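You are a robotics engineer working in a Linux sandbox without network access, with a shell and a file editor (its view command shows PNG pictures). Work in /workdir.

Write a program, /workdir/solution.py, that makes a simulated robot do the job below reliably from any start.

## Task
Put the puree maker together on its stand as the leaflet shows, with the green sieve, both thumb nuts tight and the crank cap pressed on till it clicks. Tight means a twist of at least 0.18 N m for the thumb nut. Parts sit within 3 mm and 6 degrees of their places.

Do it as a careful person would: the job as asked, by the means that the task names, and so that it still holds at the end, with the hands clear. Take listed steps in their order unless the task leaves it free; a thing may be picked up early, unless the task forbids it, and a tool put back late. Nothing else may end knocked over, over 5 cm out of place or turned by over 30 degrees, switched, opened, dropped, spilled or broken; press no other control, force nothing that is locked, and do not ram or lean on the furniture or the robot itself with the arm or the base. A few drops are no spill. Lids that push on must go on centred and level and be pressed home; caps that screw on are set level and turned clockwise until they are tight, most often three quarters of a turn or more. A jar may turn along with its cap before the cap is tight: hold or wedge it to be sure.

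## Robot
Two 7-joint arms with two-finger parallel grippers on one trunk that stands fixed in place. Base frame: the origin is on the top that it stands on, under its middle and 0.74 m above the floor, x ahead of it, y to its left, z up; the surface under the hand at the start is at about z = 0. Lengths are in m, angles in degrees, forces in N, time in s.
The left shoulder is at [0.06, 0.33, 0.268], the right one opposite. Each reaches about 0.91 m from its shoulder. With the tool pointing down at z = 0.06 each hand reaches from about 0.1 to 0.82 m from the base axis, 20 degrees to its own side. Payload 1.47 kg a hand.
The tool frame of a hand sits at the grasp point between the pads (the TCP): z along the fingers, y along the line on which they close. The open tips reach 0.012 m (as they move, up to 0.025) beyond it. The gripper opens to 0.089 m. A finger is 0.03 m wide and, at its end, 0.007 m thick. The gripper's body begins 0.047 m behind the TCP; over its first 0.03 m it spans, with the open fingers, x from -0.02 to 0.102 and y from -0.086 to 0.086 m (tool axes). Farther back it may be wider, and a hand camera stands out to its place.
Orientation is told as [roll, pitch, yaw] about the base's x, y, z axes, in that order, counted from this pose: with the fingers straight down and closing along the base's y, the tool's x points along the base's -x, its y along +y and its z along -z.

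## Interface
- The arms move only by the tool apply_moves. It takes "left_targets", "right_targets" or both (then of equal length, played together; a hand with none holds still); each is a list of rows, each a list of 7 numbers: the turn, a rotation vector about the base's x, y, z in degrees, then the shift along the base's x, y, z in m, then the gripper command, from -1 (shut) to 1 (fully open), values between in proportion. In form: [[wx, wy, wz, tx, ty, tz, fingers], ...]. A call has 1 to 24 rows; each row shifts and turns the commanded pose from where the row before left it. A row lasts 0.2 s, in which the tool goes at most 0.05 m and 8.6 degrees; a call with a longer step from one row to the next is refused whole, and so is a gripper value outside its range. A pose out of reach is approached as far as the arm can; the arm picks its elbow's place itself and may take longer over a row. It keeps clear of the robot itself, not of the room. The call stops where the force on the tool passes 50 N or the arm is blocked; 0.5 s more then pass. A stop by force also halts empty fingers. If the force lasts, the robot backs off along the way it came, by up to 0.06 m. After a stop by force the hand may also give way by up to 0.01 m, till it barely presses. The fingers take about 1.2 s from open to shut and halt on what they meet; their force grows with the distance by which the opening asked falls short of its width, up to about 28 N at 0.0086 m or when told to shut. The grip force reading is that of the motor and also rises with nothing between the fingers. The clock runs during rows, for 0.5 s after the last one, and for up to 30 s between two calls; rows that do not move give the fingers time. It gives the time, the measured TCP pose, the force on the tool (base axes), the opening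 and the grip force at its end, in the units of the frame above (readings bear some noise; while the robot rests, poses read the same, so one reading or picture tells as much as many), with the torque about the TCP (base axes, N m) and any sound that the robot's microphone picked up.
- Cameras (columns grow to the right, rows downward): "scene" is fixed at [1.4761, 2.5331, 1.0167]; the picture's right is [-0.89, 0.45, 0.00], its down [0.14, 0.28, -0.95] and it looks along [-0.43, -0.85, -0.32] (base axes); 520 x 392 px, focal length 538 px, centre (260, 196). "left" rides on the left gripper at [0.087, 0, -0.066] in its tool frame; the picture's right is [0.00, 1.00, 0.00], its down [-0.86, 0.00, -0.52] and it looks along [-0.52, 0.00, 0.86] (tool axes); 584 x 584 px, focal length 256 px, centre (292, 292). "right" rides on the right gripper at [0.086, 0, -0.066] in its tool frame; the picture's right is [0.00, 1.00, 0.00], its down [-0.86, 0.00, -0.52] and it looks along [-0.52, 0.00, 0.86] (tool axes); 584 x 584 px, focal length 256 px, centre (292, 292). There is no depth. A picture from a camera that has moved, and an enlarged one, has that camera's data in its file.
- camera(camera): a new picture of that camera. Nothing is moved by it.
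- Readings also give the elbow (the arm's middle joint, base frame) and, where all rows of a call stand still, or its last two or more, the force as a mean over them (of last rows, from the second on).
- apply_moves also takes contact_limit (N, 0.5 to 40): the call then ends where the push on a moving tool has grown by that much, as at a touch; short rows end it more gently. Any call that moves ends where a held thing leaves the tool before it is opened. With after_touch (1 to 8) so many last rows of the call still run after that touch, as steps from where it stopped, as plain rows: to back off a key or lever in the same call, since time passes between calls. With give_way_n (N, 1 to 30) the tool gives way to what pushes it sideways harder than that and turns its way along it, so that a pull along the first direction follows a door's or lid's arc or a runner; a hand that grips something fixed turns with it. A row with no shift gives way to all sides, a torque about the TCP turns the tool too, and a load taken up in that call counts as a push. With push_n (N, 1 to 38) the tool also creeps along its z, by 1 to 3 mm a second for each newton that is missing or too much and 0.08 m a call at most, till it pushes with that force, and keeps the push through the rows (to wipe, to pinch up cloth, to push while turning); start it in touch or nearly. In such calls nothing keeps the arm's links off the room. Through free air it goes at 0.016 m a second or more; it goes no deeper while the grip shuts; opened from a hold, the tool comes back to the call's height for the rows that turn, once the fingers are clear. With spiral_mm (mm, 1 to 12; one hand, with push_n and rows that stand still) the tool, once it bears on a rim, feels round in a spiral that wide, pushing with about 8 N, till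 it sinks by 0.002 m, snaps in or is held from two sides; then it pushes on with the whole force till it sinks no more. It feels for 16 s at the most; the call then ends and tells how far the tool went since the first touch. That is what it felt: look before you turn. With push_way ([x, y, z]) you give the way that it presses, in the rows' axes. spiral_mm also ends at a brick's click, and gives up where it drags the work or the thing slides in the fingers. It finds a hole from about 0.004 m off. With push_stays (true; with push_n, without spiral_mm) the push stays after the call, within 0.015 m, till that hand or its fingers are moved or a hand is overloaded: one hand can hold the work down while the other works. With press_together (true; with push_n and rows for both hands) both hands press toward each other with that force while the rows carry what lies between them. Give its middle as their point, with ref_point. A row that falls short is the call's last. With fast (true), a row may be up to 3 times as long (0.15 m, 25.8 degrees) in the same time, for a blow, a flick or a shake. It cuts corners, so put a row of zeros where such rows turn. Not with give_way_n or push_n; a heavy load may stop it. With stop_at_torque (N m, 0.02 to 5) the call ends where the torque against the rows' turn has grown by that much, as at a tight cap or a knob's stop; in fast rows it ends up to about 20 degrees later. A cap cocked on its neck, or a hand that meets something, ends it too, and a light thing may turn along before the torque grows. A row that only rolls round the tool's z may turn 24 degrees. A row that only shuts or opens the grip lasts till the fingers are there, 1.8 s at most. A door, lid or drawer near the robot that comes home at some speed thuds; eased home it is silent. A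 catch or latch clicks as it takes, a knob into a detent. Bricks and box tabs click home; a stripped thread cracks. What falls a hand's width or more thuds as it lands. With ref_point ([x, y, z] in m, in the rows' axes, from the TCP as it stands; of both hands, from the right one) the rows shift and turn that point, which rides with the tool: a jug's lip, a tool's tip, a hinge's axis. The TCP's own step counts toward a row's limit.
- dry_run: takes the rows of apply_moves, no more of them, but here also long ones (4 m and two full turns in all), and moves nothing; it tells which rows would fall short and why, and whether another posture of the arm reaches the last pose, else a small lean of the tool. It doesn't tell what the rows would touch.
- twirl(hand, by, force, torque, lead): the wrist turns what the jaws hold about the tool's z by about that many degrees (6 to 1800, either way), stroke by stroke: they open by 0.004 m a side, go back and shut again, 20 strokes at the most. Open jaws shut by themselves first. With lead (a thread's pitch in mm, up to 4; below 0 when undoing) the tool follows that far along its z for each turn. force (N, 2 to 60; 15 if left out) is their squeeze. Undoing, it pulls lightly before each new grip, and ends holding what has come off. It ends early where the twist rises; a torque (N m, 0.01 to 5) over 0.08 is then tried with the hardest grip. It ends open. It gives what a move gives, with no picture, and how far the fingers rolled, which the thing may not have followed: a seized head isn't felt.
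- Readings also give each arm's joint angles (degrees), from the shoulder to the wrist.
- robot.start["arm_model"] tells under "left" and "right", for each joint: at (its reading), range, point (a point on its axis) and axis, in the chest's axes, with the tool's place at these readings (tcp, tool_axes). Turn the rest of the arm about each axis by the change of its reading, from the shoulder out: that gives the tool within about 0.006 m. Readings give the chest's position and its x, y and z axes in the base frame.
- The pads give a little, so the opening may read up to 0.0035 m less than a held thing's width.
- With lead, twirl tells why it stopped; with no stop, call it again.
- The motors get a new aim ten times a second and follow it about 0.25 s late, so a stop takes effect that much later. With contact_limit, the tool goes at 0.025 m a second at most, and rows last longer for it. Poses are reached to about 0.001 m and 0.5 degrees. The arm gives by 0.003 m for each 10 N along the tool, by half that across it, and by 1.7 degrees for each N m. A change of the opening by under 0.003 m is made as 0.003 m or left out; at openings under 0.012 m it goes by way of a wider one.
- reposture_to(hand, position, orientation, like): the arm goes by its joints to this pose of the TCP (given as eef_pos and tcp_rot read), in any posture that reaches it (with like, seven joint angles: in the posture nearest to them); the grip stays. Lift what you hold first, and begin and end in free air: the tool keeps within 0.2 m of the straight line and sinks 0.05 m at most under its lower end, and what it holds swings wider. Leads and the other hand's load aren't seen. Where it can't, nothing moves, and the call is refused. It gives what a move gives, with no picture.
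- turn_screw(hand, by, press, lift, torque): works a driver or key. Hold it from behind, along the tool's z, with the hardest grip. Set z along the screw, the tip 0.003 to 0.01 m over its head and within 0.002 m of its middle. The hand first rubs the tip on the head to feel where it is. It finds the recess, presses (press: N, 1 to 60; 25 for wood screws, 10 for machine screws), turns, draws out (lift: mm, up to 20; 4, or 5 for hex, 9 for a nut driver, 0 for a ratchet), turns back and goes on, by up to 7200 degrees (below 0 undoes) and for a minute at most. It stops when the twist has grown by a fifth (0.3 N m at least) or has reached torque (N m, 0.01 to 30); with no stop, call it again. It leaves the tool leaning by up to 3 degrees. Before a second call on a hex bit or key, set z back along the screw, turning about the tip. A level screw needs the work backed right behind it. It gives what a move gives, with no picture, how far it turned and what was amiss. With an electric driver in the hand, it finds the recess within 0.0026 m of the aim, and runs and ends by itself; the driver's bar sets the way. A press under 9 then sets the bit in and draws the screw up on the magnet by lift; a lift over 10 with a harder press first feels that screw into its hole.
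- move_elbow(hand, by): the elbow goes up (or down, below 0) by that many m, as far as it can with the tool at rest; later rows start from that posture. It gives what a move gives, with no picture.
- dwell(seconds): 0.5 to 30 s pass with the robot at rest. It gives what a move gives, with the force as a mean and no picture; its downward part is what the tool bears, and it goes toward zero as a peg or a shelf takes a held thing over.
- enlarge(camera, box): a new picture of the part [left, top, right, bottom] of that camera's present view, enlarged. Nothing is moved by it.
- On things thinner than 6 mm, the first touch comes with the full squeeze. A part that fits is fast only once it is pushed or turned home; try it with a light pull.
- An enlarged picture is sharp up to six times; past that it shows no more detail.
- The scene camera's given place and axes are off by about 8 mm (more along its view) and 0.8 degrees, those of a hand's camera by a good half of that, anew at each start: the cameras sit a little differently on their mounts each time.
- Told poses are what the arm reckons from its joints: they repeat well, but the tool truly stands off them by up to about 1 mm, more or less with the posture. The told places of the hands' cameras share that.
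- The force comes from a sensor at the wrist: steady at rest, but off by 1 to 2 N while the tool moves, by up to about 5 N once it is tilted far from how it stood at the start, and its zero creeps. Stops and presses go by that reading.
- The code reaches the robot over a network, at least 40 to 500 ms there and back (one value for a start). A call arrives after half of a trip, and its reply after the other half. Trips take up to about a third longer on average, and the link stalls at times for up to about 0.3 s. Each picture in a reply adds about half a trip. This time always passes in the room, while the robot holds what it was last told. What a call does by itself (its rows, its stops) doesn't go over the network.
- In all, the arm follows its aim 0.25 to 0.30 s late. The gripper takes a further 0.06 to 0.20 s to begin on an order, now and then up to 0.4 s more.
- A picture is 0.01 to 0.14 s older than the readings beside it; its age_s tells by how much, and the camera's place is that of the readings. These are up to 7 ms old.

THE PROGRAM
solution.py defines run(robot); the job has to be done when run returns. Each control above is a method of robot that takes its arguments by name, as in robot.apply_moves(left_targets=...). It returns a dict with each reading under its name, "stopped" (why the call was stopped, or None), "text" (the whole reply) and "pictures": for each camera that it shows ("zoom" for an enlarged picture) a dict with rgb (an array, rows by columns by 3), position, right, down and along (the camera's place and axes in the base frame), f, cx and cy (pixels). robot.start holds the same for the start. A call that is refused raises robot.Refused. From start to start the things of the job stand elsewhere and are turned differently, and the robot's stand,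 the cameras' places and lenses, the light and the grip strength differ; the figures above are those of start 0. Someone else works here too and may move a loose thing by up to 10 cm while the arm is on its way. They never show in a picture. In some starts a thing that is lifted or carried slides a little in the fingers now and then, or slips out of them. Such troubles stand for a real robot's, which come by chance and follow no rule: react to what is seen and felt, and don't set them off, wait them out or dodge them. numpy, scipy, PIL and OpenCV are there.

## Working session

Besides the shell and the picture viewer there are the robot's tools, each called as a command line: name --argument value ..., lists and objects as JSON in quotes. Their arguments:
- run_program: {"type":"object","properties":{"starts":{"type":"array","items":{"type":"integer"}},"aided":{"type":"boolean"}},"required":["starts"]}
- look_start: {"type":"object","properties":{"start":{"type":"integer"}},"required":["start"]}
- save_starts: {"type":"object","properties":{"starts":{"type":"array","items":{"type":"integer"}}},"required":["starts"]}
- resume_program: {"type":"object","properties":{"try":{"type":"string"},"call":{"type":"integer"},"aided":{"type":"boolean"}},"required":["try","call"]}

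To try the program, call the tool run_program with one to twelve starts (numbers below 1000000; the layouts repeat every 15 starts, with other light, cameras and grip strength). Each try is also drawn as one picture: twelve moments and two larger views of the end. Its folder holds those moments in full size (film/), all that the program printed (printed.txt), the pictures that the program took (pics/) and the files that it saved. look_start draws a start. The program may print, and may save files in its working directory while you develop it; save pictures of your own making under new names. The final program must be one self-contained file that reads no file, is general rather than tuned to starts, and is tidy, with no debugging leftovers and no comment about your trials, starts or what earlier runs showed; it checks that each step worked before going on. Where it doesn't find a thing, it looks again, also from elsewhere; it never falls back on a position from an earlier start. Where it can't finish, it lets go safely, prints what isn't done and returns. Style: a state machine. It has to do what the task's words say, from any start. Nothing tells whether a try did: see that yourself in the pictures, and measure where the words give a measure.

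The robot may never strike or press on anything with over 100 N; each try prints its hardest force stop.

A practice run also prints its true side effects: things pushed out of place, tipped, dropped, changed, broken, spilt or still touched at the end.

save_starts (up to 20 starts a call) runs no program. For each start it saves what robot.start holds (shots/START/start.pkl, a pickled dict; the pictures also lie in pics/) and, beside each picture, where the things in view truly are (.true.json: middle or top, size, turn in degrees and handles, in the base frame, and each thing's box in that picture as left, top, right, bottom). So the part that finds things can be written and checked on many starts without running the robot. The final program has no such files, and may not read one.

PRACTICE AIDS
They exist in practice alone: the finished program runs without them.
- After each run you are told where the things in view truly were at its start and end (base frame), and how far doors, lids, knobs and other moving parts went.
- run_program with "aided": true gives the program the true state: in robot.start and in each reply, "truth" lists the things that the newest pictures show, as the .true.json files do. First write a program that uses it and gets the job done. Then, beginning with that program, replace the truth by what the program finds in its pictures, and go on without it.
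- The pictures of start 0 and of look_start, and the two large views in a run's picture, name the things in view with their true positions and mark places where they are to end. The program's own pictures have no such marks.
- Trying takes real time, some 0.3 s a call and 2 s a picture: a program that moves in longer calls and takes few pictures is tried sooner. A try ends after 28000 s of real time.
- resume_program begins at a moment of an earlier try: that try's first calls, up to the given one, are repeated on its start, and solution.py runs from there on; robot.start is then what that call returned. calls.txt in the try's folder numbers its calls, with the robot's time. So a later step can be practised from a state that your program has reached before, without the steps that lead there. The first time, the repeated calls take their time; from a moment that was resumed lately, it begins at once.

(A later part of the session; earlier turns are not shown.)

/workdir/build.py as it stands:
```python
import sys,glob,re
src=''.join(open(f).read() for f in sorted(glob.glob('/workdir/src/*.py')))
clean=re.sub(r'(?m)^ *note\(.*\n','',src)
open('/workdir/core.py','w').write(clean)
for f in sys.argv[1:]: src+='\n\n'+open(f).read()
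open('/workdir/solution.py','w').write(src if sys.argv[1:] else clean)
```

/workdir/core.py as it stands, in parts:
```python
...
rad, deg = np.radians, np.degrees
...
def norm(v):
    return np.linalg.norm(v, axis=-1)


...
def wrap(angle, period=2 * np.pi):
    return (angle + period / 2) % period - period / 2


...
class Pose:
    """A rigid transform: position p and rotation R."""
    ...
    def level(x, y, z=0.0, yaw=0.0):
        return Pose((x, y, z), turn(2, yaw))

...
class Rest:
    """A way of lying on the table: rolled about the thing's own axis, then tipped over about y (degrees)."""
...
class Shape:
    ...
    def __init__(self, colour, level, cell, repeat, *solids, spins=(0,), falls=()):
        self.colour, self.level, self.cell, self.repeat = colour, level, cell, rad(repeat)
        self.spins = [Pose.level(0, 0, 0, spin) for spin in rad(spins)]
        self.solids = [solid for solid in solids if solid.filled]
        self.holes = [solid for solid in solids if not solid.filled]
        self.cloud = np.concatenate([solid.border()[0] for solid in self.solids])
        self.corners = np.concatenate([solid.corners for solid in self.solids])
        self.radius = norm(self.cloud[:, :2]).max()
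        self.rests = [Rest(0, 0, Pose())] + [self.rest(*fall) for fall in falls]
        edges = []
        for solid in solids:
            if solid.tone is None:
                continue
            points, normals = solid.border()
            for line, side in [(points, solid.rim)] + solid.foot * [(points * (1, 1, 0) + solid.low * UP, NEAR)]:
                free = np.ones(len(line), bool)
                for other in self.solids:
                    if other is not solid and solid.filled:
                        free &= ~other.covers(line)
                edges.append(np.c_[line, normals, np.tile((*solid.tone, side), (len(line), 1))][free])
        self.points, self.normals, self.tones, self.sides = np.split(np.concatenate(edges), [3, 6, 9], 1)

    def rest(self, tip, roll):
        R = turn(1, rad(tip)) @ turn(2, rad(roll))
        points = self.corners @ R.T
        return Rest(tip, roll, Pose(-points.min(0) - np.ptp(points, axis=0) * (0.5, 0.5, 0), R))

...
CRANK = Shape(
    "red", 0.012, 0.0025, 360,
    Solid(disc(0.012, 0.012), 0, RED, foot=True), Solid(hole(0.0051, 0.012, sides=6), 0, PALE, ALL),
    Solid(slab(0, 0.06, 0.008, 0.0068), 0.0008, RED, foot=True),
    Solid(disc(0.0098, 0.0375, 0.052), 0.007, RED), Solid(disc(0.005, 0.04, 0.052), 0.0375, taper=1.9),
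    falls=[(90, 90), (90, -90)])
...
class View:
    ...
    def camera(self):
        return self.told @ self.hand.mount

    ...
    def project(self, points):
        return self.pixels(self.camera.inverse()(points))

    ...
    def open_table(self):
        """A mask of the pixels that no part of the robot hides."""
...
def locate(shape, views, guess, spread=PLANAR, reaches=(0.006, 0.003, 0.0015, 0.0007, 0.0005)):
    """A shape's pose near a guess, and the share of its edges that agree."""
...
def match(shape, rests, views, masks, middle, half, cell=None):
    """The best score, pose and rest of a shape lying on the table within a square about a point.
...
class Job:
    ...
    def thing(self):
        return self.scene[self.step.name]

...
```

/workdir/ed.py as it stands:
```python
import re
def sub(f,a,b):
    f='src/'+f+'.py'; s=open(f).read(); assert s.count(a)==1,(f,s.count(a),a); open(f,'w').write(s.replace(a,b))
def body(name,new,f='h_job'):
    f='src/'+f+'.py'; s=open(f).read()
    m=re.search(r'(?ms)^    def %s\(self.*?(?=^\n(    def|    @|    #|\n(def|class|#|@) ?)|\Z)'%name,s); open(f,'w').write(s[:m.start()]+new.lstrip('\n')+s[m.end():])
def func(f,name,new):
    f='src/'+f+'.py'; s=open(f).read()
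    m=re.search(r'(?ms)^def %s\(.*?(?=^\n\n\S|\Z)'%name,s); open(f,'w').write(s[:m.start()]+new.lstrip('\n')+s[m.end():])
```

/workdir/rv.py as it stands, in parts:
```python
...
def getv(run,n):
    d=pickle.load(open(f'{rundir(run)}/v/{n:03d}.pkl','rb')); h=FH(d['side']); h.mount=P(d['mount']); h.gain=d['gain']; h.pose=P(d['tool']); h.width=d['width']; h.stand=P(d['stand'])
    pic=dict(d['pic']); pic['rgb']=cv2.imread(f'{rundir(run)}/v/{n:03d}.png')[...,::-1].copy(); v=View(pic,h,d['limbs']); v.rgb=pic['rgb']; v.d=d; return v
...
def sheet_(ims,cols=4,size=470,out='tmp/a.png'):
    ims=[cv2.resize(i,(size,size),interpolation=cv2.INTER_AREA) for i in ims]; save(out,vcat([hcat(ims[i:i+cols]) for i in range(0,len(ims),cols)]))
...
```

```bash
cd /workdir && cat src/h_job.py; cat t_dev.py; cat t_drop.py
```

```text
# ---------------------------------------------------------------- the job

IN_HAND = (0.0007, 0.0005, 0.0004, 0.006, 0.012, 0.008, 0.03)
SLID = (0.0008, 0.0005, 0.0015, 0.008, 0.03, 0.01, 0.03)
ON_STAND = (0.002, 0.002, 0.001, 0.01, 0.01, 0.05)
FINE = (0.004, 0.002, 0.001, 0.0005)
LOOKOUTS = list(product((0.2, 0.45), (-0.45, -0.15, 0.15, 0.45), (0, 180)))
NUT_TORQUE, THREAD_PITCH_MM, CAP_FORCE = 0.27, 1.25, 30
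LIFT, BACK_OFF = 0.03, 0.06
MOST_TRIES = 14


class Trouble(Exception):
    """A step cannot be finished."""


class Job:
    """The state machine: each state is a method that returns the next one, or None at the end."""

    def __init__(self, robot):
        self.robot, self.hands = robot, []
        self.hands += [Hand(robot, side, self.hands) for side in SIDES]
        self.scene = Scene([hand.arm.shoulder[:2] for hand in self.hands])
        self.todo = list(STEPS)
        self.hand = self.hands[1]
        self.views, self.plan, self.held = [], None, None
        self.tries = self.doubts = 0

    def run(self):
        state = self.survey
        try:
            while state:
                state = state()
        except (Trouble, self.robot.Refused) as trouble:
            print(trouble)
            self.let_go()
        self.park(self.hand)
        missing = [step.name for step in self.todo if step.yaws]
        print("Not done: " + ", ".join(missing) + "." if missing else "The puree maker is assembled.")

    @property
    def step(self):
        return self.todo[0]

    @property
    def thing(self):
        return self.scene[self.step.name]

    def count_try(self, what):
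        self.tries += 1
        if self.tries > MOST_TRIES:
            raise Trouble(f"Too many tries at the {what}.")

    # Getting about

    def rise(self, hand):
        """Bring a hand high above the table, sideways too if the other arm is in the way."""
        if hand.pose.p[2] < ALOFT - 0.01:
            shifts = np.concatenate([[0 * UP], *(disc(radius, 0.0, sides=8) for radius in (0.05, 0.1))])
            goals = [aloft(hand, hand.pose).shifted(shift) for shift in shifts]
            hand.move(next(filter(hand.can_follow, goals), goals[0]))

    def park(self, hand):
        self.rise(hand)
        return hand.reposture(PARKED[hand.side])

    def travel(self, hand, q):
        """Bring a hand to a posture high above the table, with the other one out of the way."""
        if self.hand is not hand:
            self.park(self.hand)
        self.hand = hand
        self.rise(hand)
        return hand.reposture(q) or self.park(hand) and hand.reposture(q)

    def lookouts(self, near):
        """Views of the table from all over it, those close to a point first."""
        for x, y, yaw in sorted(LOOKOUTS, key=lambda spot: norm(spot[:2] - near[:2])):
            q, _, hand = min(((*posture_for(hand, tool_at((x, y, ALOFT), rad(yaw))), hand) for hand in self.hands),
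                             key=lambda choice: choice[1] + (choice[2] is not self.hand))
            if q is not None and self.travel(hand, q):
                yield hand.look()

    def let_go(self):
        """Lower a held part till it bears on something, and open the fingers."""
        if self.held:
            self.hand.touch(self.hand.pose.shifted(-(self.hand.pose @ self.held).p[2] * UP))
            self.open_up()

    def open_up(self):
        self.held = None
        self.hand.set_opening(self.plan.grasp.opening)
        self.hand.move(backed(self.hand.pose, BACK_OFF))

    # Measuring

    @property
    def gripping(self):
        return abs(self.hand.width - self.plan.grasp.width) < 0.003

    def measure(self, guess, *options):
        """The part's pose near a guess and the quality of that fit, from a close look."""
        shape = self.thing.shape
        return locate(shape, [self.hand.look(guess(shape.cloud))], guess, *options)

    def measure_held(self):
        """Find how the part sits in the fingers; it counts as slid only where that fits clearly better."""
        hand, shape = self.hand, self.thing.shape
        view = hand.look((hand.pose @ self.held)(shape.cloud))
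        frame, pads = view.camera.inverse() @ hand.pose, Pose((0, 0, 0.015))
        down = unit(-hand.pose.R[2] * (1, 0, 1))

        def attempt(spread, slide, swing, spin):
            def held(x):
                change = nudge(x[:6] + (*(slide * down), 0, swing, 0))
                return pads @ change @ pads.inverse() @ self.held @ spin @ Pose.level(0, 0, 0, x[6])

            x, quality = fit(shape, [view], lambda x, _: frame @ held(x), spread, FINE)
            return quality - 4 * abs(slide + x[2]) - 0.2 * abs(swing + x[4]), held(x)

        found = [(0.35, self.held)] + [attempt(IN_HAND, 0, 0, spin) for spin in shape.spins]
        if max(score for score, _ in found) < 0.7:
            swings = rad([0, -7, 7, -14, 14] if shape in (BAR, CRANK) else [0])
            starts = product(np.arange(0, 0.016, 0.003), swings, shape.spins)
            found += [(score - 0.12, held) for score, held in (attempt(SLID, *start) for start in starts)]
        score, held = max(found, key=lambda item: item[0])
        note("  held", hand.width, score, (held.p - self.held.p) * 1000, deg(rotvec(held.R @ self.held.R.T)), len(found))
        self.held = held

    # States: getting to know the table

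    def survey(self):
        """Look over the table with both hands and find the stand and the leaflet."""
        scene, self.views = self.scene, []
        self.count_try("stand")
        for hand in self.hands:
            hand.grip = 1.0
            hand.move(hand.pose.at_height(0.42))
        for hand in self.hands:
            views = [hand.look() for way in (60, 5, -50)
                     if self.travel(hand, rad([way * SIDES[hand.side], -55, 0, 133, 0, 71, 0]))]
            hand.balance(views)
            self.views += views
        more = self.lookouts(np.array([0.3, 0]))
        while not scene.find_stand(self.views):
            self.views.append(next(more, None))
            if self.views[-1] is None:
                raise Trouble("The stand and its leaflet were not found.")
        return self.calibrate

    def calibrate(self):
        """Fit each camera's mount, and the stand as that arm sees it, from views all round."""
        scene, stand = self.scene, self.scene.stand
        for hand in self.hands[::-1]:
            out = stand.pose.p - hand.arm.shoulder
            poses = [tool_at(stand.pose.p + z * UP, np.arctan2(out[1], out[0]) + np.pi + rad(way))
                     for way, z in ((-120, 0.34), (-120, 0.3), (-40, 0.21), (40, 0.3), (120, 0.21))]
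            q, _ = posture_for(hand, poses[0])
            if q is None or not self.travel(hand, q):
                return self.survey
            views = []
            for pose in poses[1:]:
                hand.move(pose)
                views.append(hand.look(stand.pose(STAND.cloud), 0.02))
            guess = scene.search(stand, views[:1], [views[0].open_table()], stand.pose.p, 0.03) or stand.pose
            guess = Pose.level(*guess.p[:2], 0, stand.pose.yaw + wrap(guess.yaw - stand.pose.yaw, np.pi))
            x, quality = fit(
                STAND, views, lambda x, view: (view.told @ nudge(x)).inverse() @ guess @ Pose.level(*x[6:8], 0, x[8]),
                [0.004] * 3 + [0.008] * 3 + [0.01, 0.01, 0.03], (0.016, 0.012, 0.008, 0.004, 0.002, 0.001, 0.001))
            note("cal", hand.side, x[:6] * 1000, (guess @ Pose.level(*x[6:8], 0, x[8])).p * 1000, deg(guess.yaw + x[8]), quality)
            if quality < 0.55:
                return self.survey
            hand.mount, hand.stand = nudge(x), guess @ Pose.level(*x[6:8], 0, x[8])
            stand.pose = hand.stand
        scene.update(self.views)
        self.todo[:0], self.tries = early_steps(scene, self.hands), 0
        note("missing", [t.name for t in scene.things if t.pose is None], "early", [s.name for s in self.todo if not s.yaws])
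        return self.approach

    def search(self):
        """Look for the part from other places, beginning where the hand is."""
        self.thing.pose = None
        for view in chain([self.hand.look()], self.lookouts(self.hand.pose.p)):
            self.scene.update([view])
            note("  search", self.thing.pose and self.thing.pose.p)
            if self.thing.pose:
                return self.approach
        raise Trouble(f"The {self.step.name} was not found.")

    # States: fetching a part

    def approach(self):
        """Go to above the part and look whether it and its neighbours still lie as planned for."""
        self.count_try(self.step.name)
        plan = self.thing.pose and next(make_plans(self.step, self.thing, self.scene, self.hands), None)
        if plan is None:
            return self.search
        self.plan, hand = plan, plan.hand
        if not (hand is self.hand and abs(hand.q - plan.stage).max() < rad(12) or self.travel(hand, plan.stage)):
            return self.shun(plan.pick)
        hand.set_opening(plan.grasp.opening)
        moved = self.scene.update([hand.look()])
        note(self.step.name.upper(), hand.side, "cost", plan.cost, "aside" * plan.aside, int(plan.grasp.cost * 10), deg(plan.pick).round().astype(int), deg(plan.place).round().astype(int), ["MOVED " + t.name for t in moved])
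        return self.approach if moved else self.rehearse

    def shun(self, posture):
        """Try again, if possible in another way."""
        note("  shun", "pick" if posture is self.plan.pick else "place")
        self.plan.hand.shunned.append(posture)
        return self.approach

    def route(self, start, held, lead=()):
        """A way for the held part to above its goal that the arm can follow, and leave again; else None."""
        hand, plan = self.hand, self.plan
        down = plan.goal @ held.inverse()
        end, out = down.shifted((self.entry + 0.012) * UP), backed(down, BACK_OFF)
        paths = carry_paths(plan, start, end, held, self.thing.shape, self.scene.obstacles(but=self.thing))
        return next((path for path in islice(paths, 10)
                     if hand.can_follow(*lead, *path, down, out, aloft(hand, out))), None)

    def rehearse(self):
        """Make sure that the arm can go the whole way before it takes the part."""
        plan = self.plan
        tool = self.thing.pose @ plan.grasp.tool
        lead = backed(tool, HOVER), tool, tool.shifted(LIFT * UP)
        if not self.hand.can_follow(*lead, tool.shifted(0.1 * UP)):
            return self.shun(plan.pick)
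        return self.grasp if self.route(lead[-1], plan.grasp.tool.inverse(), lead) else self.shun(plan.place)

    def grasp(self):
        """Measure the part from close by, go down round it and close the fingers."""
        hand, thing, plan = self.hand, self.thing, self.plan
        tool = thing.pose @ plan.grasp.tool
        if not hand.move(backed(tool, HOVER)):
            return self.shun(plan.pick)
        pose, quality = self.measure(thing.pose)
        note("  hover", (pose.p - thing.pose.p)[:2] * 1000, deg(wrap(pose.yaw - thing.pose.yaw)), quality)
        if quality < 0.4:
            self.doubts += 1
            if self.doubts % 2:
                return self.shun(plan.pick)
            thing.false_spots.append(thing.pose)
            self.rise(hand)
            return self.search
        thing.pose, tool = pose, pose @ plan.grasp.tool
        if any(hand.touch(backed(tool, distance)) for distance in (0.01, 0.0)) or not hand.near(tool, 0.003, 2):
            note("  blocked", tool.inverse()(hand.pose.p) * 1000, deg(rotvec(hand.pose.R @ tool.R.T)), hand.force)
            hand.shunned.append(plan.pick)
        else:
            found, quality = self.measure(pose, PLANAR, FINE)
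            note("  down", (found.p - pose.p)[:2] * 1000, deg(wrap(found.yaw - pose.yaw)), quality)
            if quality > 0.35 and norm(found.p - pose.p) < 0.004:
                off_centre = tool.R[:, 1] * ((hand.pose.p - tool.p) @ tool.R[:, 1])
                self.held = hand.pose.inverse() @ pose.shifted(off_centre)
                hand.set_opening(0)
                if self.gripping:
                    return self.lift
                note("  missed", hand.width)
        self.open_up()
        return self.approach

    def lift(self):
        """Lift the part and see that it has come along."""
        self.hand.move(self.hand.pose.shifted(LIFT * UP), step=0.02)
        return self.carry if self.gripping else self.lost

    def carry(self):
        """Bring the part to above its goal."""
        hand, plan = self.hand, self.plan
        self.measure_held()
        path = self.route(hand.pose, self.held)
        arrived = path and hand.move(*path, step=0.03)
        note("  carried", arrived, path and (path[0] @ self.held).p[2], deg(hand.q - plan.place).round().astype(int))
        if not self.gripping:
            return self.lost
        return self.seat if arrived else self.put_back

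    def put_back(self):
        """Bring the part back to where it lay, to take it anew."""
        plan = self.plan
        note("  put back")
        if plan.goal is self.thing.pose:
            raise Trouble(f"The {self.step.name} cannot be brought back.")
        plan.hand.shunned.append(plan.place)
        self.plan = replace(plan, goal=self.thing.pose, aside=True, pick=self.hand.q, place=plan.pick)
        return self.carry

    def lost(self):
        """The part has left the fingers: look for it."""
        print(f"The {self.step.name} slipped out of the fingers.")
        note("  LOST", self.hand.pose.p, self.hand.width)
        self.held = None
        self.rise(self.hand)
        return self.search

    # States: putting it on

    @property
    def entry(self):
        return 0.004 if self.plan.aside else self.step.entry

    def seat(self):
        """Lower the part onto its place, feeling round for the way in where it bears too soon."""
        hand, plan, step = self.hand, self.plan, self.step
        rest, top = 0 if plan.aside else step.rest, hand.pose
        for _ in range(3):
            self.measure_held()
            tool = plan.goal @ self.held.inverse()
            hand.move(tool.shifted((self.entry + 0.01) * UP), step=0.02)
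            hand.touch(tool.shifted((rest - 0.003) * UP))
            note("  touch", (hand.pose.p - tool.p - rest * UP) * 1000, hand.force)
            if not self.gripping:
                return self.lost
            if plan.aside:
                return self.release
            if hand.pose.p[2] - tool.p[2] - rest > 0.002:
                hand.stay(4, push_n=10, spiral_mm=3, push_way=[0, 0, -1])
                hand.touch(hand.pose.at_height(min(hand.pose.p[2], tool.p[2] + rest - 0.003)))
                note("  SPIRAL", (hand.pose.p - tool.p - rest * UP) * 1000, hand.force)
            if hand.pose.p[2] - tool.p[2] - rest < 0.003:
                return {NUT: self.tighten, CAP: self.press}.get(self.thing.shape, self.release)
            hand.move(hand.pose.at_height(tool.p[2] + self.entry), top, step=0.01)
        return self.put_back if self.gripping else self.lost

    def tighten(self):
        """Run the thumb nut down its stud until the twist is reached."""
        hand = self.hand
        self.held = None
        for _ in range(7):
            hand.call("twirl", hand=hand.side, by=1800, force=15, torque=NUT_TORQUE, lead=THREAD_PITCH_MM)
            note("  twirl", (hand.pose.p - (self.plan.goal @ self.plan.grasp.tool).p) * 1000, deg(hand.q[6]), hand.width, hand.force)
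            if "rose to the torque" in (hand.reply["stopped"] or ""):
                return self.release
            if hand.width < 0.015:
                return self.lost
        self.open_up()
        raise Trouble(f"The {self.step.name} does not get tight.")

    def press(self):
        """Press the cap on till it clicks."""
        hand = self.hand
        tool = self.plan.goal @ self.held.inverse()
        hand.stay(12, push_n=CAP_FORCE, push_way=[0, 0, -1])
        note("  press", (hand.pose.p - tool.p) * 1000, hand.force)
        clicked = bool(hand.reply.get("heard"))
        hand.move(hand.pose.shifted(0.0003 * max(hand.force[2], 0) * UP))
        if clicked:
            return self.release
        hand.move(hand.pose.at_height(tool.p[2] + self.entry + 0.012), step=0.01)
        self.count_try(self.step.name)
        return self.seat if self.gripping else self.lost

    def release(self):
        """Let go, draw back and check that the part sits where it should, from a second side if need be."""
        hand, plan, thing = self.hand, self.plan, self.thing
        self.open_up()
        if plan.aside:
            found, quality = self.measure(plan.goal)
            thing.pose = found if quality > 0.4 else plan.goal
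            return self.approach if self.step.yaws else self.next_step
        for spin in rad([0, 70, -70]):
            pose = Pose(hand.pose.p, turn(2, spin) @ (plan.goal @ plan.grasp.tool).R)
            if spin and not (hand.can_follow(pose) and hand.move(pose)):
                continue
            found, quality = self.measure(plan.goal, ON_STAND, FINE)
            note("  check", plan.goal.inverse()(found.p) * 1000, deg(rotvec(plan.goal.R.T @ found.R)), quality)
            if quality > 0.3 and norm(found.p - plan.goal.p) < 0.004:
                thing.pose = plan.goal
                return self.next_step
        print(f"The {self.step.name} does not sit in its place.")
        self.rise(hand)
        return self.search

    def next_step(self):
        self.todo.pop(0)
        self.tries = self.doubts = 0
        for hand in self.hands:
            hand.shunned.clear()
        return self.approach if self.todo else None


def run(robot):
    Job(robot).run()
import pickle as _pk, os as _os
_LOG=open('log.txt','w'); _N=[0]; _JOB=[None]; _T=[0]
def _fmt(a):
    if isinstance(a,np.ndarray): return '['+' '.join(_fmt(x) for x in a.ravel().tolist())+']'
    if isinstance(a,(float,np.floating)): return f'{a:.4f}' if 0<abs(a)<0.1 and abs(a*1e4-round(a*1e4))<1e-6 else f'{a:.1f}' if abs(a)>1 else f'{a:.2f}'
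    if isinstance(a,(list,tuple)): return '('+', '.join(_fmt(x) for x in a)+')'
    return str(a)
def note(*a):
    a=['touched' if isinstance(x,str) and 'as much as was asked' in x else x for x in a]
    print(f'{_T[0]:.0f}s c{_C[0]} v{_N[0]}',*[_fmt(x) for x in a],file=_LOG,flush=True)
_C=[0]
class _Proxy:
    def __init__(s,r): s._r=r; s.start=r.start; s.Refused=r.Refused; s.truth=None
    def __getattr__(s,n):
        f=getattr(s._r,n)
        def g(**k):
            _C[0]+=1
            try: r=f(**k)
            except s.Refused as e: note('REFUSED',n,str(e)[:200]); raise
            if 't' in r: _T[0]=r['t']
            if 'truth' in r: s.truth=r['truth']
            if r.get('pictures'): s.pic=next(iter(r['pictures'].values()))
            extra={k:v for k,v in r.items() if not k.startswith(('left_','right_','chest','stopped')) and 'joints allow' not in k and 'stops so far' not in k and 'times; it' not in k and k not in('t','text','stopped','pictures','truth','taken')}
            if n not in('dry_run',) and (extra or (r.get('stopped') and 'as much as was asked' not in r['stopped'])): note('   *',n,(r.get('stopped') or '')[:140],str(extra)[:260])
            if n=='dry_run' and 'short' in r['text']: note('   * dry',r['text'][:160])
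            return r
        return g
_look=Hand.look
def _look2(self,points=None,margin=0.008):
    v=_look(self,points,margin); _N[0]+=1; j=_JOB[0]
    _os.makedirs('v',exist_ok=True); pic=dict(self.robot.pic); cv2.imwrite(f'v/{_N[0]:03d}.png',pic.pop('rgb')[...,::-1])
    P=lambda p:None if p is None else (p.p,p.R)
    import sys; fn=[sys._getframe(i).f_code.co_name for i in(1,2)]
    _pk.dump(dict(pic=pic,side=self.side,tool=P(self.pose),width=self.width,limbs=v.limbs,mount=P(self.mount),gain=self.gain,stand=P(self.stand),truth=self.robot.truth,fn=fn,
        step=j.todo[0].name if j.todo else None,held=P(j.held),things={t.name:(P(t.pose),0) for t in j.scene.things},leaflet=P(j.scene.leaflet),goal=P(j.plan.goal) if j.plan else None),open(f'v/{_N[0]:03d}.pkl','wb'))
    return v
Hand.look=_look2
def run(robot):
    _JOB[0]=Job(_Proxy(robot))
    _JOB[0].run(); note('end')
def run(robot):
    j=_JOB[0]=Job(_Proxy(robot)); rng=np.random.default_rng(int(abs(robot.start['left_eef_pos'][0])*1e6)); out=open('drops.txt','w')
    st=j.survey
    while st!=j.approach: st=st()
    j.todo=list(STEPS)
    def carry():
        h=j.hand; path=j.route(h.pose,j.held)
        if path:
            rows=h.rows(path,0.03); k=int(rng.integers(2,max(3,len(rows)*2//3))); rows=rows[:k+3]
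            h.grip=h.grip; g=2*(j.plan.grasp.width+.008)/FULL_OPENING-1
            rows=rows[:k]+[r[:6]+[g] for r in rows[k:]]; h.grip=g; h.play(rows)
        h.set_opening(.06); z=(h.pose@j.held).p[2]; at=(h.pose@j.held).p; j.held=None; h.call('dwell',seconds=3); j.rise(h)
        nm={'green sieve':'fine sieve','first thumb nut':'thumb nut','second thumb nut':'thumb nut','bowl':'puree bowl','hopper':'puree hopper','paddle':'puree paddle','crank':'puree crank'}.get(j.step.name,j.step.name)
        T=[]
        for v in chain([h.look()],islice(j.lookouts(at),3)):
            T=[t for t in j.robot.truth if t['name']==nm and not any(norm(np.array(t['centre'][:2])-o.pose.p[:2])<.008 for o in j.scene.things if o.pose and o is not j.thing and o.shape is NUT)]
            if T: break
        t=T[0] if T else None
        print(j.step.name,round(z,2),t and (t['tilt'],t['foot_top_z'],round(norm(np.array(t['centre'][:2])-at[:2]),2),t['centre'][:2],t['yaw'],_N[0]),file=out,flush=True)
        if t: j.thing.pose=Pose.level(*t['centre'][:2],0,rad(t['yaw']))
        return j.next_step
    j.carry=carry
    st=j.approach
    while st:
        try: st=st()
        except Trouble as e: print(e); st=j.next_step
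```

```bash
cd /workdir && cat o17.py off.py; cat lg.sh sm.py o14.py; ls runs | tail -30
```

```text
from rv import *
# detection on survey + stage views against truth
NM={'stand':None,'crock':'stoneware crock','hopper':'puree hopper','bowl':'puree bowl','green sieve':'fine sieve','red sieve':'coarse sieve','bridge bar':'bridge bar','paddle':'puree paddle','crank':'puree crank','first thumb nut':'thumb nut','second thumb nut':'thumb nut','crank cap':'crank cap'}
def errs(sc,T,names=None):
    out=[]
    for t in sc.things[1:]:
        c=[x for x in T if x['name']==NM[t.name]]
        if not c or t.mounted or names is not None and t not in names: continue
        if t.pose is None: out.append(t.name+' MISSING'); continue
        p=t.pose((0.0245,0,0)) if t.shape is CRANK else t.pose.p
        x=min(c,key=lambda x:norm(p[:2]-x['centre'][:2])); e=norm(p[:2]-x['centre'][:2]); a=deg(wrap(t.pose.yaw-rad(x['yaw']),t.shape.repeat)) if t.shape.repeat and t.shape is not NUT else 0
        if e>.009 or abs(a)>10: out.append(f'{t.name} {e*1e3:.0f}mm {a:.0f}deg')
    return out
for r in sorted(glob.glob(f'runs/{sys.argv[1]}')):
    run=r[5:].replace('_start','_'); V=[getv(run,n) for n in range(1,7)]; T={}
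    for v in V:
        for t in v.d['truth']: T[t['name'],tuple(t['centre'])]=t
    for m in range(7,40):
        w=getv(run,m)
        for v in V:
            if w.hand.side==v.hand.side and norm(w.hand.mount.p)>0: v.hand.mount,v.hand.gain=w.hand.mount,w.hand.gain
    sc=Scene([a.shoulder[:2] for a in ARMS.values()]); t0=time.time(); ok=sc.find_stand(V); e0=norm(sc.stand.pose.p-w.hand.stand.p); sc.stand.pose=w.hand.stand; sc.update(V)
    print(run,ok,f'{e0*1e3:.0f}mm {time.time()-t0:.0f}s',errs(sc,list(T.values())),end=' ')
    for f in sorted(glob.glob(r+'/v/*.pkl')):
        d=pickle.load(open(f,'rb')); n=int(f[-7:-4])
        if d['fn'][0]!='approach': continue
        for t in sc.things[1:]:
            p=P(d['things'][t.name][0])
            if p is not None and p.p[2]>.005: t.mounted=True; t.pose=p
            elif p is not None and any(abs(p.p-g.p).max()<.006 for g in [P(d['goal'])] if g) : pass
        mv=sc.update([getv(run,n)])
        if mv: print(f'| v{n}',[t.name for t in mv],errs(sc,d['truth'],mv),end=' ')
    print()
# offline helpers on top of core
import pickle,json,glob,time
from core import *
from dev import hcat,vcat,save
np.set_printoptions(precision=4,suppress=True,linewidth=170)
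_st=pickle.load(open('shots/0/start.pkl','rb')); ARMS={k:Arm(_st['arm_model'][k],_st['chest position']) for k in('left','right')}
class FH:
    def __init__(s,side): s.side=side; s.mount=Pose(); s.gain=np.ones(3,np.float32); s.q=None
def mkview(pic,rd,h):
    h.pose=Pose(rd[h.side+'_eef_pos'],Rotation.from_euler('xyz',rd[h.side+'_tcp_rot'],degrees=True).as_matrix()@TOOL_DOWN); h.width=rd[h.side+'_width']
    h.q=rad(rd[h.side+'_joint angles'])
    limbs=np.concatenate([ARMS[k].limbs(rad(rd[k+'_joint angles'])*ARMS[k].sign) for k in ARMS]); v=View(pic,h,limbs); v.rgb=pic['rgb']; return v
def truth(s):
    T={}
    for f in glob.glob(f'shots/{s%15}/pics/000_*.true.json'):
        for t in json.load(open(f))['things']: T[(t['name'],tuple(t['centre']))]=t
    return list(T.values())
def draw(view,shape,pose,reach=0.0007,im=None):
    im=view.rgb.copy() if im is None else im
    m=view.open_part(); loc=view.camera.inverse()@pose
    for c in cv2.findContours((m<.5).astype(np.uint8),cv2.RETR_LIST,cv2.CHAIN_APPROX_SIMPLE)[0]: cv2.polylines(im,[c],True,(0,255,255),1)
    pts,at,n,ok=view.edges(shape,loc,reach,m); px=view.pixels(loc(pts)); r=abs(((px-at)*n).sum(1))
    for p,a,o,e in zip(px,at,ok,r):
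        cv2.circle(im,tuple(np.round(p*4).astype(int)),6,(0,0,255) if o and e<1.5+.0001*view.f/loc.p[2] else (255,0,255),-1,cv2.LINE_AA,2)
    return im
#!/bin/bash
# lg.sh run [from-pattern]
f=runs/${1/_/_start}/log.txt
sed -n "/${2:-cal right}/,\$p" $f | sed 's/stopped in row [0-9]* (\w* hand)://; s/; the commanded pose is now the measured one//; s/(1 is at the shoulder)//; s/it sank and bears again, or is held from two sides/sank/; s/ tool went since the first touch//' | awk '/\* dry/{n++; if(n>2) next} !/\* dry/{n=0} {print}' | cut -c1-${3:-210}
# summary of runs: python3 sm.py 011 [starts]
import sys,glob,re,numpy as np
for f in sorted(glob.glob(f'runs/{sys.argv[1]}*/log.txt'),key=lambda f:int(re.search(r'start(\d+)',f)[1])):
    if sys.argv[2:] and re.search(r'start(\d+)',f)[1] not in sys.argv[2:]: continue
    out=[];step=''
    def add(tag,t):
        key=re.sub(r'[-\d.]+','',t)
        if out and out[-1][2]==key and out[-1][0].split('@')[0]==tag.split('@')[0]: out[-1][3]+=1
        else: out.append([tag,t,key,1])
    for l in open(f):
        m=re.match(r'(\d+)s c(\d+) v(\d+) +(.*)',l)
        if not m: continue
        t=m[4]; v=m[3]; w=t.split()
        if re.match(r'[A-Z ]+ (left|right) cost',t): step=re.match(r'[A-Z ]+',t)[0].strip().replace(' THUMB NUT','').replace('CRANK CAP','CAP').split()[-1][:6].lower(); 
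        num=lambda: [float(x) for x in re.findall(r'-?\d+\.?\d*',t)]
        tag=f'{step}@{v}'
        if 'MOVED' in t and 'MOVED' in t[10:]: add(tag,t[t.index('MOVED'):].replace('MOVED ','mv ').replace(' thumb nut','').strip(')'))
        elif w[0]=='hover' and (num()[-1]<.55 or max(map(abs,num()[:2]))>4): add(tag,t)
        elif w[0]=='down' and (num()[-1]<.45 or max(map(abs,num()[:2]))>2.5): add(tag,t)
        elif w[0]=='held' and (num()[1]<.4 or max(map(abs,num()[2:5]))>3 or max(map(abs,num()[5:7]))>3 and 'nut' not in step and step not in('first','second')): add(tag,'held '+' '.join(f'{x:g}' for x in num()[1:8]))
        elif w[0]=='check' and (num()[-1]<.4 or max(map(abs,num()[:3]))>2.6): add(tag,'check '+' '.join(f'{x:g}' for x in num()[:3]+num()[-1:]))
        elif w[0]=='SPIRAL': add(tag,'sp' if abs(num()[2])<2 else f'sp {num()[2]:.0f}mm')
        elif w[0]=='carried' and (w[1]!='True' or w[2]=='None'): add(tag,t[:18])
        elif w[0] in('blocked','shun','missed','LOST','put','search','REFUSED','reposture','NB') or w[0]=='missing' and not t.startswith('missing ()'): add(tag,t[:70])
        elif w[0]=='*' and w[1]=='dry': pass
        elif w[0]=='*' and not any(k in t for k in('it sank and','rose to the torque',"twirl  {'fingers","'snap'",'stops so far')): add(tag,t[2:110])
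        elif w[0]=='cal' and num()[-1]<.75: add(tag,t)
    s='; '.join(f"{a} {b}"+(f' x{n}' if n>1 else '') for a,b,_,n in out)
    print('==',f.split('/')[1].replace('_start','_'),'OK' if 'is assembled' in open(f.replace('log.txt','printed.txt')).read() else 'FAIL',s[:1300])
from rv import *
import re
# moves of things by truth
for r in sorted(glob.glob(f'runs/{sys.argv[1]}_*')):
    out=[];last={}
    for f in sorted(glob.glob(r+'/v/*.pkl')):
        d=pickle.load(open(f,'rb')); n=int(f[-7:-4])
        for t in d['truth'] or []:
            k=t['name']; c=np.array(t['centre'])
            if k=='thumb nut': continue
            if k in last and norm(c-last[k][0])>.006 and (k in('leaflet','coarse sieve') or 'puree' not in k and k not in('fine sieve','bridge bar','crank cap') or c[2]-t['size'][2]/2<.003 and last[k][0][2]-t['size'][2]/2<.003): out.append(f"{k.split()[-1]} v{last[k][1]}-{n} {((c-last[k][0])*1e3).round()[:2]} {t['yaw']-last[k][2]:.0f}")
            last[k]=(c,n,t['yaw'])
    print(r[5:],'; '.join(out))
print(list(last))
006_start9
007_start11
008_start11
009_start0
009_start1
009_start11
009_start2
010_start13
011_start15
011_start16
011_start17
011_start18
011_start19
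011_start23
012_start20
012_start21
012_start22
012_start24
012_start25
012_start26
012_start27
012_start28
012_start29
012_start33
013_start0
013_start1
013_start13
013_start2
013_start6
013_start9
```

```bash
cd /workdir && python3 - <<'E'
from ed import *
sub('h_job','thing.false_spots.append(thing.pose)','thing.false_spots.append(thing.cloud)')
sub('h_job','                thing.pose = plan.goal\n','                thing.pose, thing.mounted = plan.goal, True\n')
E
python3 build.py && ./lg.sh 012_24 'CRANK|aside|early|MOVED' | cut -c1-220
```

```text
(no output)
```

```bash
cd /workdir && cat rv.py; grep -E 'cost|missing' runs/012_start24/log.txt | cut -c1-150
```

```text
from off import *
import sys
SH={t.name:t.shape for t in Scene([(0,0)]).things}
def P(x): return None if x is None else Pose(*x)
def rundir(r): return 'runs/'+r.replace('_','_start') if '_' in r else sorted(glob.glob(f'runs/{r}*'))[-1]
def getv(run,n):
    d=pickle.load(open(f'{rundir(run)}/v/{n:03d}.pkl','rb')); h=FH(d['side']); h.mount=P(d['mount']); h.gain=d['gain']; h.pose=P(d['tool']); h.width=d['width']; h.stand=P(d['stand'])
    pic=dict(d['pic']); pic['rgb']=cv2.imread(f'{rundir(run)}/v/{n:03d}.png')[...,::-1].copy(); v=View(pic,h,d['limbs']); v.rgb=pic['rgb']; v.d=d; return v
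def label(im,t): im=np.ascontiguousarray(im); cv2.putText(im,t,(4,18),0,.6,(255,0,255),2); return im
def sheet_(ims,cols=4,size=470,out='tmp/a.png'):
    ims=[cv2.resize(i,(size,size),interpolation=cv2.INTER_AREA) for i in ims]; save(out,vcat([hcat(ims[i:i+cols]) for i in range(0,len(ims),cols)]))
if __name__=='__main__':
    ims=[]
    for n in map(int,sys.argv[2:]):
        v=getv(sys.argv[1],abs(n)); im=v.rgb; d=v.d
        if n>0 and d['step']:
            pose=v.tool@P(d['held']) if d['held'] is not None and d['fn'][0] in('measure_held',) and v.width<.03 else P(d['things'][d['step']][0])
            if d['fn'][1]=='release': pose=P(d['goal'])
            if pose: im=draw(v,SH[d['step']],pose)
        ims.append(label(im,f"{abs(n)} {d['fn'][0][:7]} {d['fn'][1]}"))
    sheet_(ims,min(4,len(ims)),470 if len(ims)>3 else 584)
def scene_of(run,n):
    d=getv(run,n).d; sc=Scene([a.shoulder[:2] for a in ARMS.values()]); sc.leaflet=P(d['leaflet'])
    for t in sc.things: t.pose=P(d['things'][t.name][0])
    hands=[FH(k) for k in ARMS]
    for h in hands: h.arm=ARMS[h.side]; h.stand=sc.stand.pose
    return sc,hands,next(s for s in STEPS if s.name==d['step'])
64s c42 v14 missing () early (crank)
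95s c51 v15 CRANK right cost 6.7 aside 13 [60 37 15 98 6 46 85] [70 17 7 127 2 49 15] ()
129s c78 v21 BOWL left cost 0.21  0 [7 -14 -1 162 1 41 -85] [-35 -3 3 149 3 44 -80] (MOVED crank cap)
131s c80 v22 BOWL left cost 0.22  0 [7 -14 -2 162 1 41 -85] [-35 -3 3 149 3 44 -80] ()
163s c106 v28 HOPPER right cost 1.1  0 [21 60 27 64 7 57 0] [2 26 53 120 12 34 10] (MOVED crank)
164s c108 v29 HOPPER right cost 1.1  0 [21 60 27 65 7 57 0] [2 26 53 120 12 34 10] (MOVED crank)
166s c110 v30 HOPPER right cost 1.1  0 [21 60 27 65 7 57 0] [2 26 53 120 12 34 10] ()
181s c124 v33 HOPPER right cost 1.1  0 [21 59 27 65 7 56 0] [2 26 53 120 12 34 10] ()
197s c136 v35 HOPPER left cost 2.7  0 [77 28 -73 150 -2 9 -20] [-49 6 9 127 9 74 105] (MOVED crock, MOVED hopper, MOVED crank cap)
200s c139 v36 HOPPER left cost 1.4  0 [50 36 -48 121 -5 25 -10] [-49 6 9 127 9 74 105] (MOVED crank cap)
201s c141 v37 HOPPER left cost 1.4  0 [49 36 -48 121 -5 25 -10] [-49 6 9 127 9 74 105] ()
234s c166 v43 GREEN SIEVE left cost 1.6  0 [29 13 1 139 0 28 105] [-30 -25 1 164 1 41 105] ()
264s c190 v49 PADDLE left cost 0.43  0 [-60 8 -9 139 2 33 -100] [-30 -30 1 161 1 49 -135] (MOVED crock, MOVED crank)
270s c193 v50 PADDLE left cost 0.44  0 [-58 8 -12 139 3 34 65] [-30 -30 1 161 1 49 30] (MOVED crank)
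275s c196 v51 PADDLE left cost 0.44  0 [-59 8 -11 138 3 34 -55] [-30 -30 1 161 1 49 -90] ()
309s c222 v57 BRIDGE BAR right cost 0.44  0 [44 12 0 141 0 27 -15] [60 32 4 88 -3 61 20] ()
346s c249 v63 FIRST THUMB NUT left cost 6.8 aside 13 [-41 14 4 134 2 45 10] [-54 19 -5 127 5 47 5] ()
370s c272 v69 FIRST THUMB NUT left cost 0.34  0 [-51 12 -7 141 3 28 75] [-15 -25 1 154 1 51 75] ()
565s c302 v75 SECOND THUMB NUT right cost 0.33  0 [67 19 12 130 -7 32 30] [69 11 -1 116 0 53 30] ()
766s c333 v81 CRANK left cost 0.33  0 [-61 -3 -7 161 -1 22 -20] [-30 -34 1 158 1 56 -15] ()
808s c361 v87 CRANK CAP right cost 0.26  0 [45 20 0 128 0 32 -135] [63 24 2 94 -1 62 -130] ()
818s c370 v89 CRANK CAP right cost 0.26  0 [45 20 0 128 0 32 45] [63 24 2 94 -1 62 50] ()
862s c395 v97 CRANK CAP left cost 8.0 aside 24 [-44 35 -33 114 -10 37 -80] [-42 26 -12 117 -5 60 -20] ()
869s c399 v98 CRANK CAP left cost 8.0 aside 24 [-45 34 -33 115 -10 37 100] [-19 30 -30 118 -9 48 125] ()
884s c407 v99 CRANK CAP right cost 8.2 aside 24 [64 -18 7 172 0 50 -5] [61 11 10 139 -4 54 0] ()
918s c433 v105 CRANK CAP left cost 0.35  0 [-75 8 0 147 0 26 -30] [-30 -35 1 157 1 59 -30] ()
```

```bash
cd /workdir && python3 o17.py '012_start24'
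```

```text
012_24 True 2mm 11s [] | v35 ['hopper'] [] | v49 ['crank'] ['crank 12mm -176deg'] | v50 ['crank'] ['crank 3mm 175deg'] | v51 ['crank'] ['crank 14mm 179deg'] | v57 ['crank'] ['crank 4mm -174deg'] | v69 ['crank', 'first thumb nut'] ['crank 10mm 175deg'] | v75 ['crank'] ['crank 2mm -168deg'] 
```

```bash
cd /workdir && cat > o18.py <<'E'
from rv import *
run=sys.argv[1]; ims=[]
for n in map(int,sys.argv[2:]):
    v=getv(run,n); t=[t for t in v.d['truth'] if t['name']=='puree crank'][0]
    T=Pose.level(*t['centre'][:2],0,rad(t['yaw']))@Pose((-.0245,0,0)); m=v.open_table()
    s,p,r=match(CRANK,CRANK.rests[:1],[v],[m],T((.0245,0,0)),.03)
    F=p@Pose.level(.049,0,0,np.pi)
    print(n,s,deg(wrap(p.yaw-T.yaw)),'q',locate(CRANK,[v],p)[1],locate(CRANK,[v],F)[1],locate(CRANK,[v],T)[1], norm(v.camera.p-T.p), (v.camera.p-T.p))
    c=v.project(T((.025,0,.01))).astype(int); im=v.rgb.copy()
    im=cv2.getRectSubPix(im,(100,100),tuple(map(float,c))); im=cv2.resize(im,None,fx=4,fy=4,interpolation=cv2.INTER_CUBIC)
    for so in CRANK.solids:
        cv2.polylines(im,[cv2.convexHull(((v.project(p(so.corners))-c+50)*4).astype(np.int32))],True,(0,255,0),1)
    ims.append(im)
sheet_(ims,len(ims),400)
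E
python3 o18.py 012_24 49 50 57 69
```

```text
49 0.9480564 3.14285714285714 q 0.9576271186440678 0.5225225225225225 0.9491525423728814 0.447115756877876 [ 0.1105 -0.0621  0.4288]
50 0.9418538 3.14285714285714 q 0.9739130434782609 0.35454545454545455 0.9739130434782609 0.4603050717612337 [-0.0358 -0.1649  0.4282]
57 0.93691665 3.14285714285714 q 0.9230769230769231 0.44036697247706424 0.9230769230769231 0.49396327278002194 [ 0.2301 -0.0086  0.437 ]
69 0.9293782 3.14285714285714 q 0.9661016949152542 0.509090909090909 0.9663865546218487 0.4466435917573226 [ 0.0374 -0.1219  0.4281]
```

View /workdir/tmp/a.png

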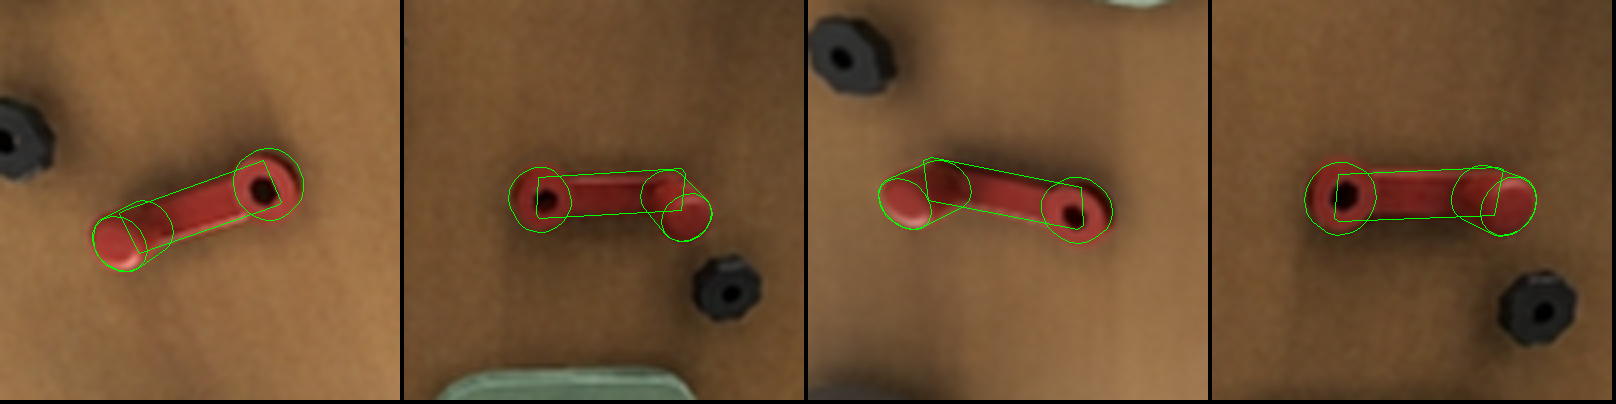

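```bash
cd /workdir && python3 - <<'E'
from ed import *
sub('c_shape','self.rests = [Rest(0, 0, Pose())] + [self.rest(*fall) for fall in falls]','self.rests = [self.rest(*way) for way in ((0, 0), *falls)]')
E
python3 build.py && python3 o17.py '012_start2[0-4]' && python3 build.py t_dev.py
```

```text
012_20 True 0mm 12s [] 
012_21 True 1mm 11s [] 
012_22 True 2mm 11s [] | v65 ['crock'] [] | v92 ['crank'] [] 
012_24 True 2mm 10s [] | v35 ['hopper'] [] | v69 ['first thumb nut'] [] 
```

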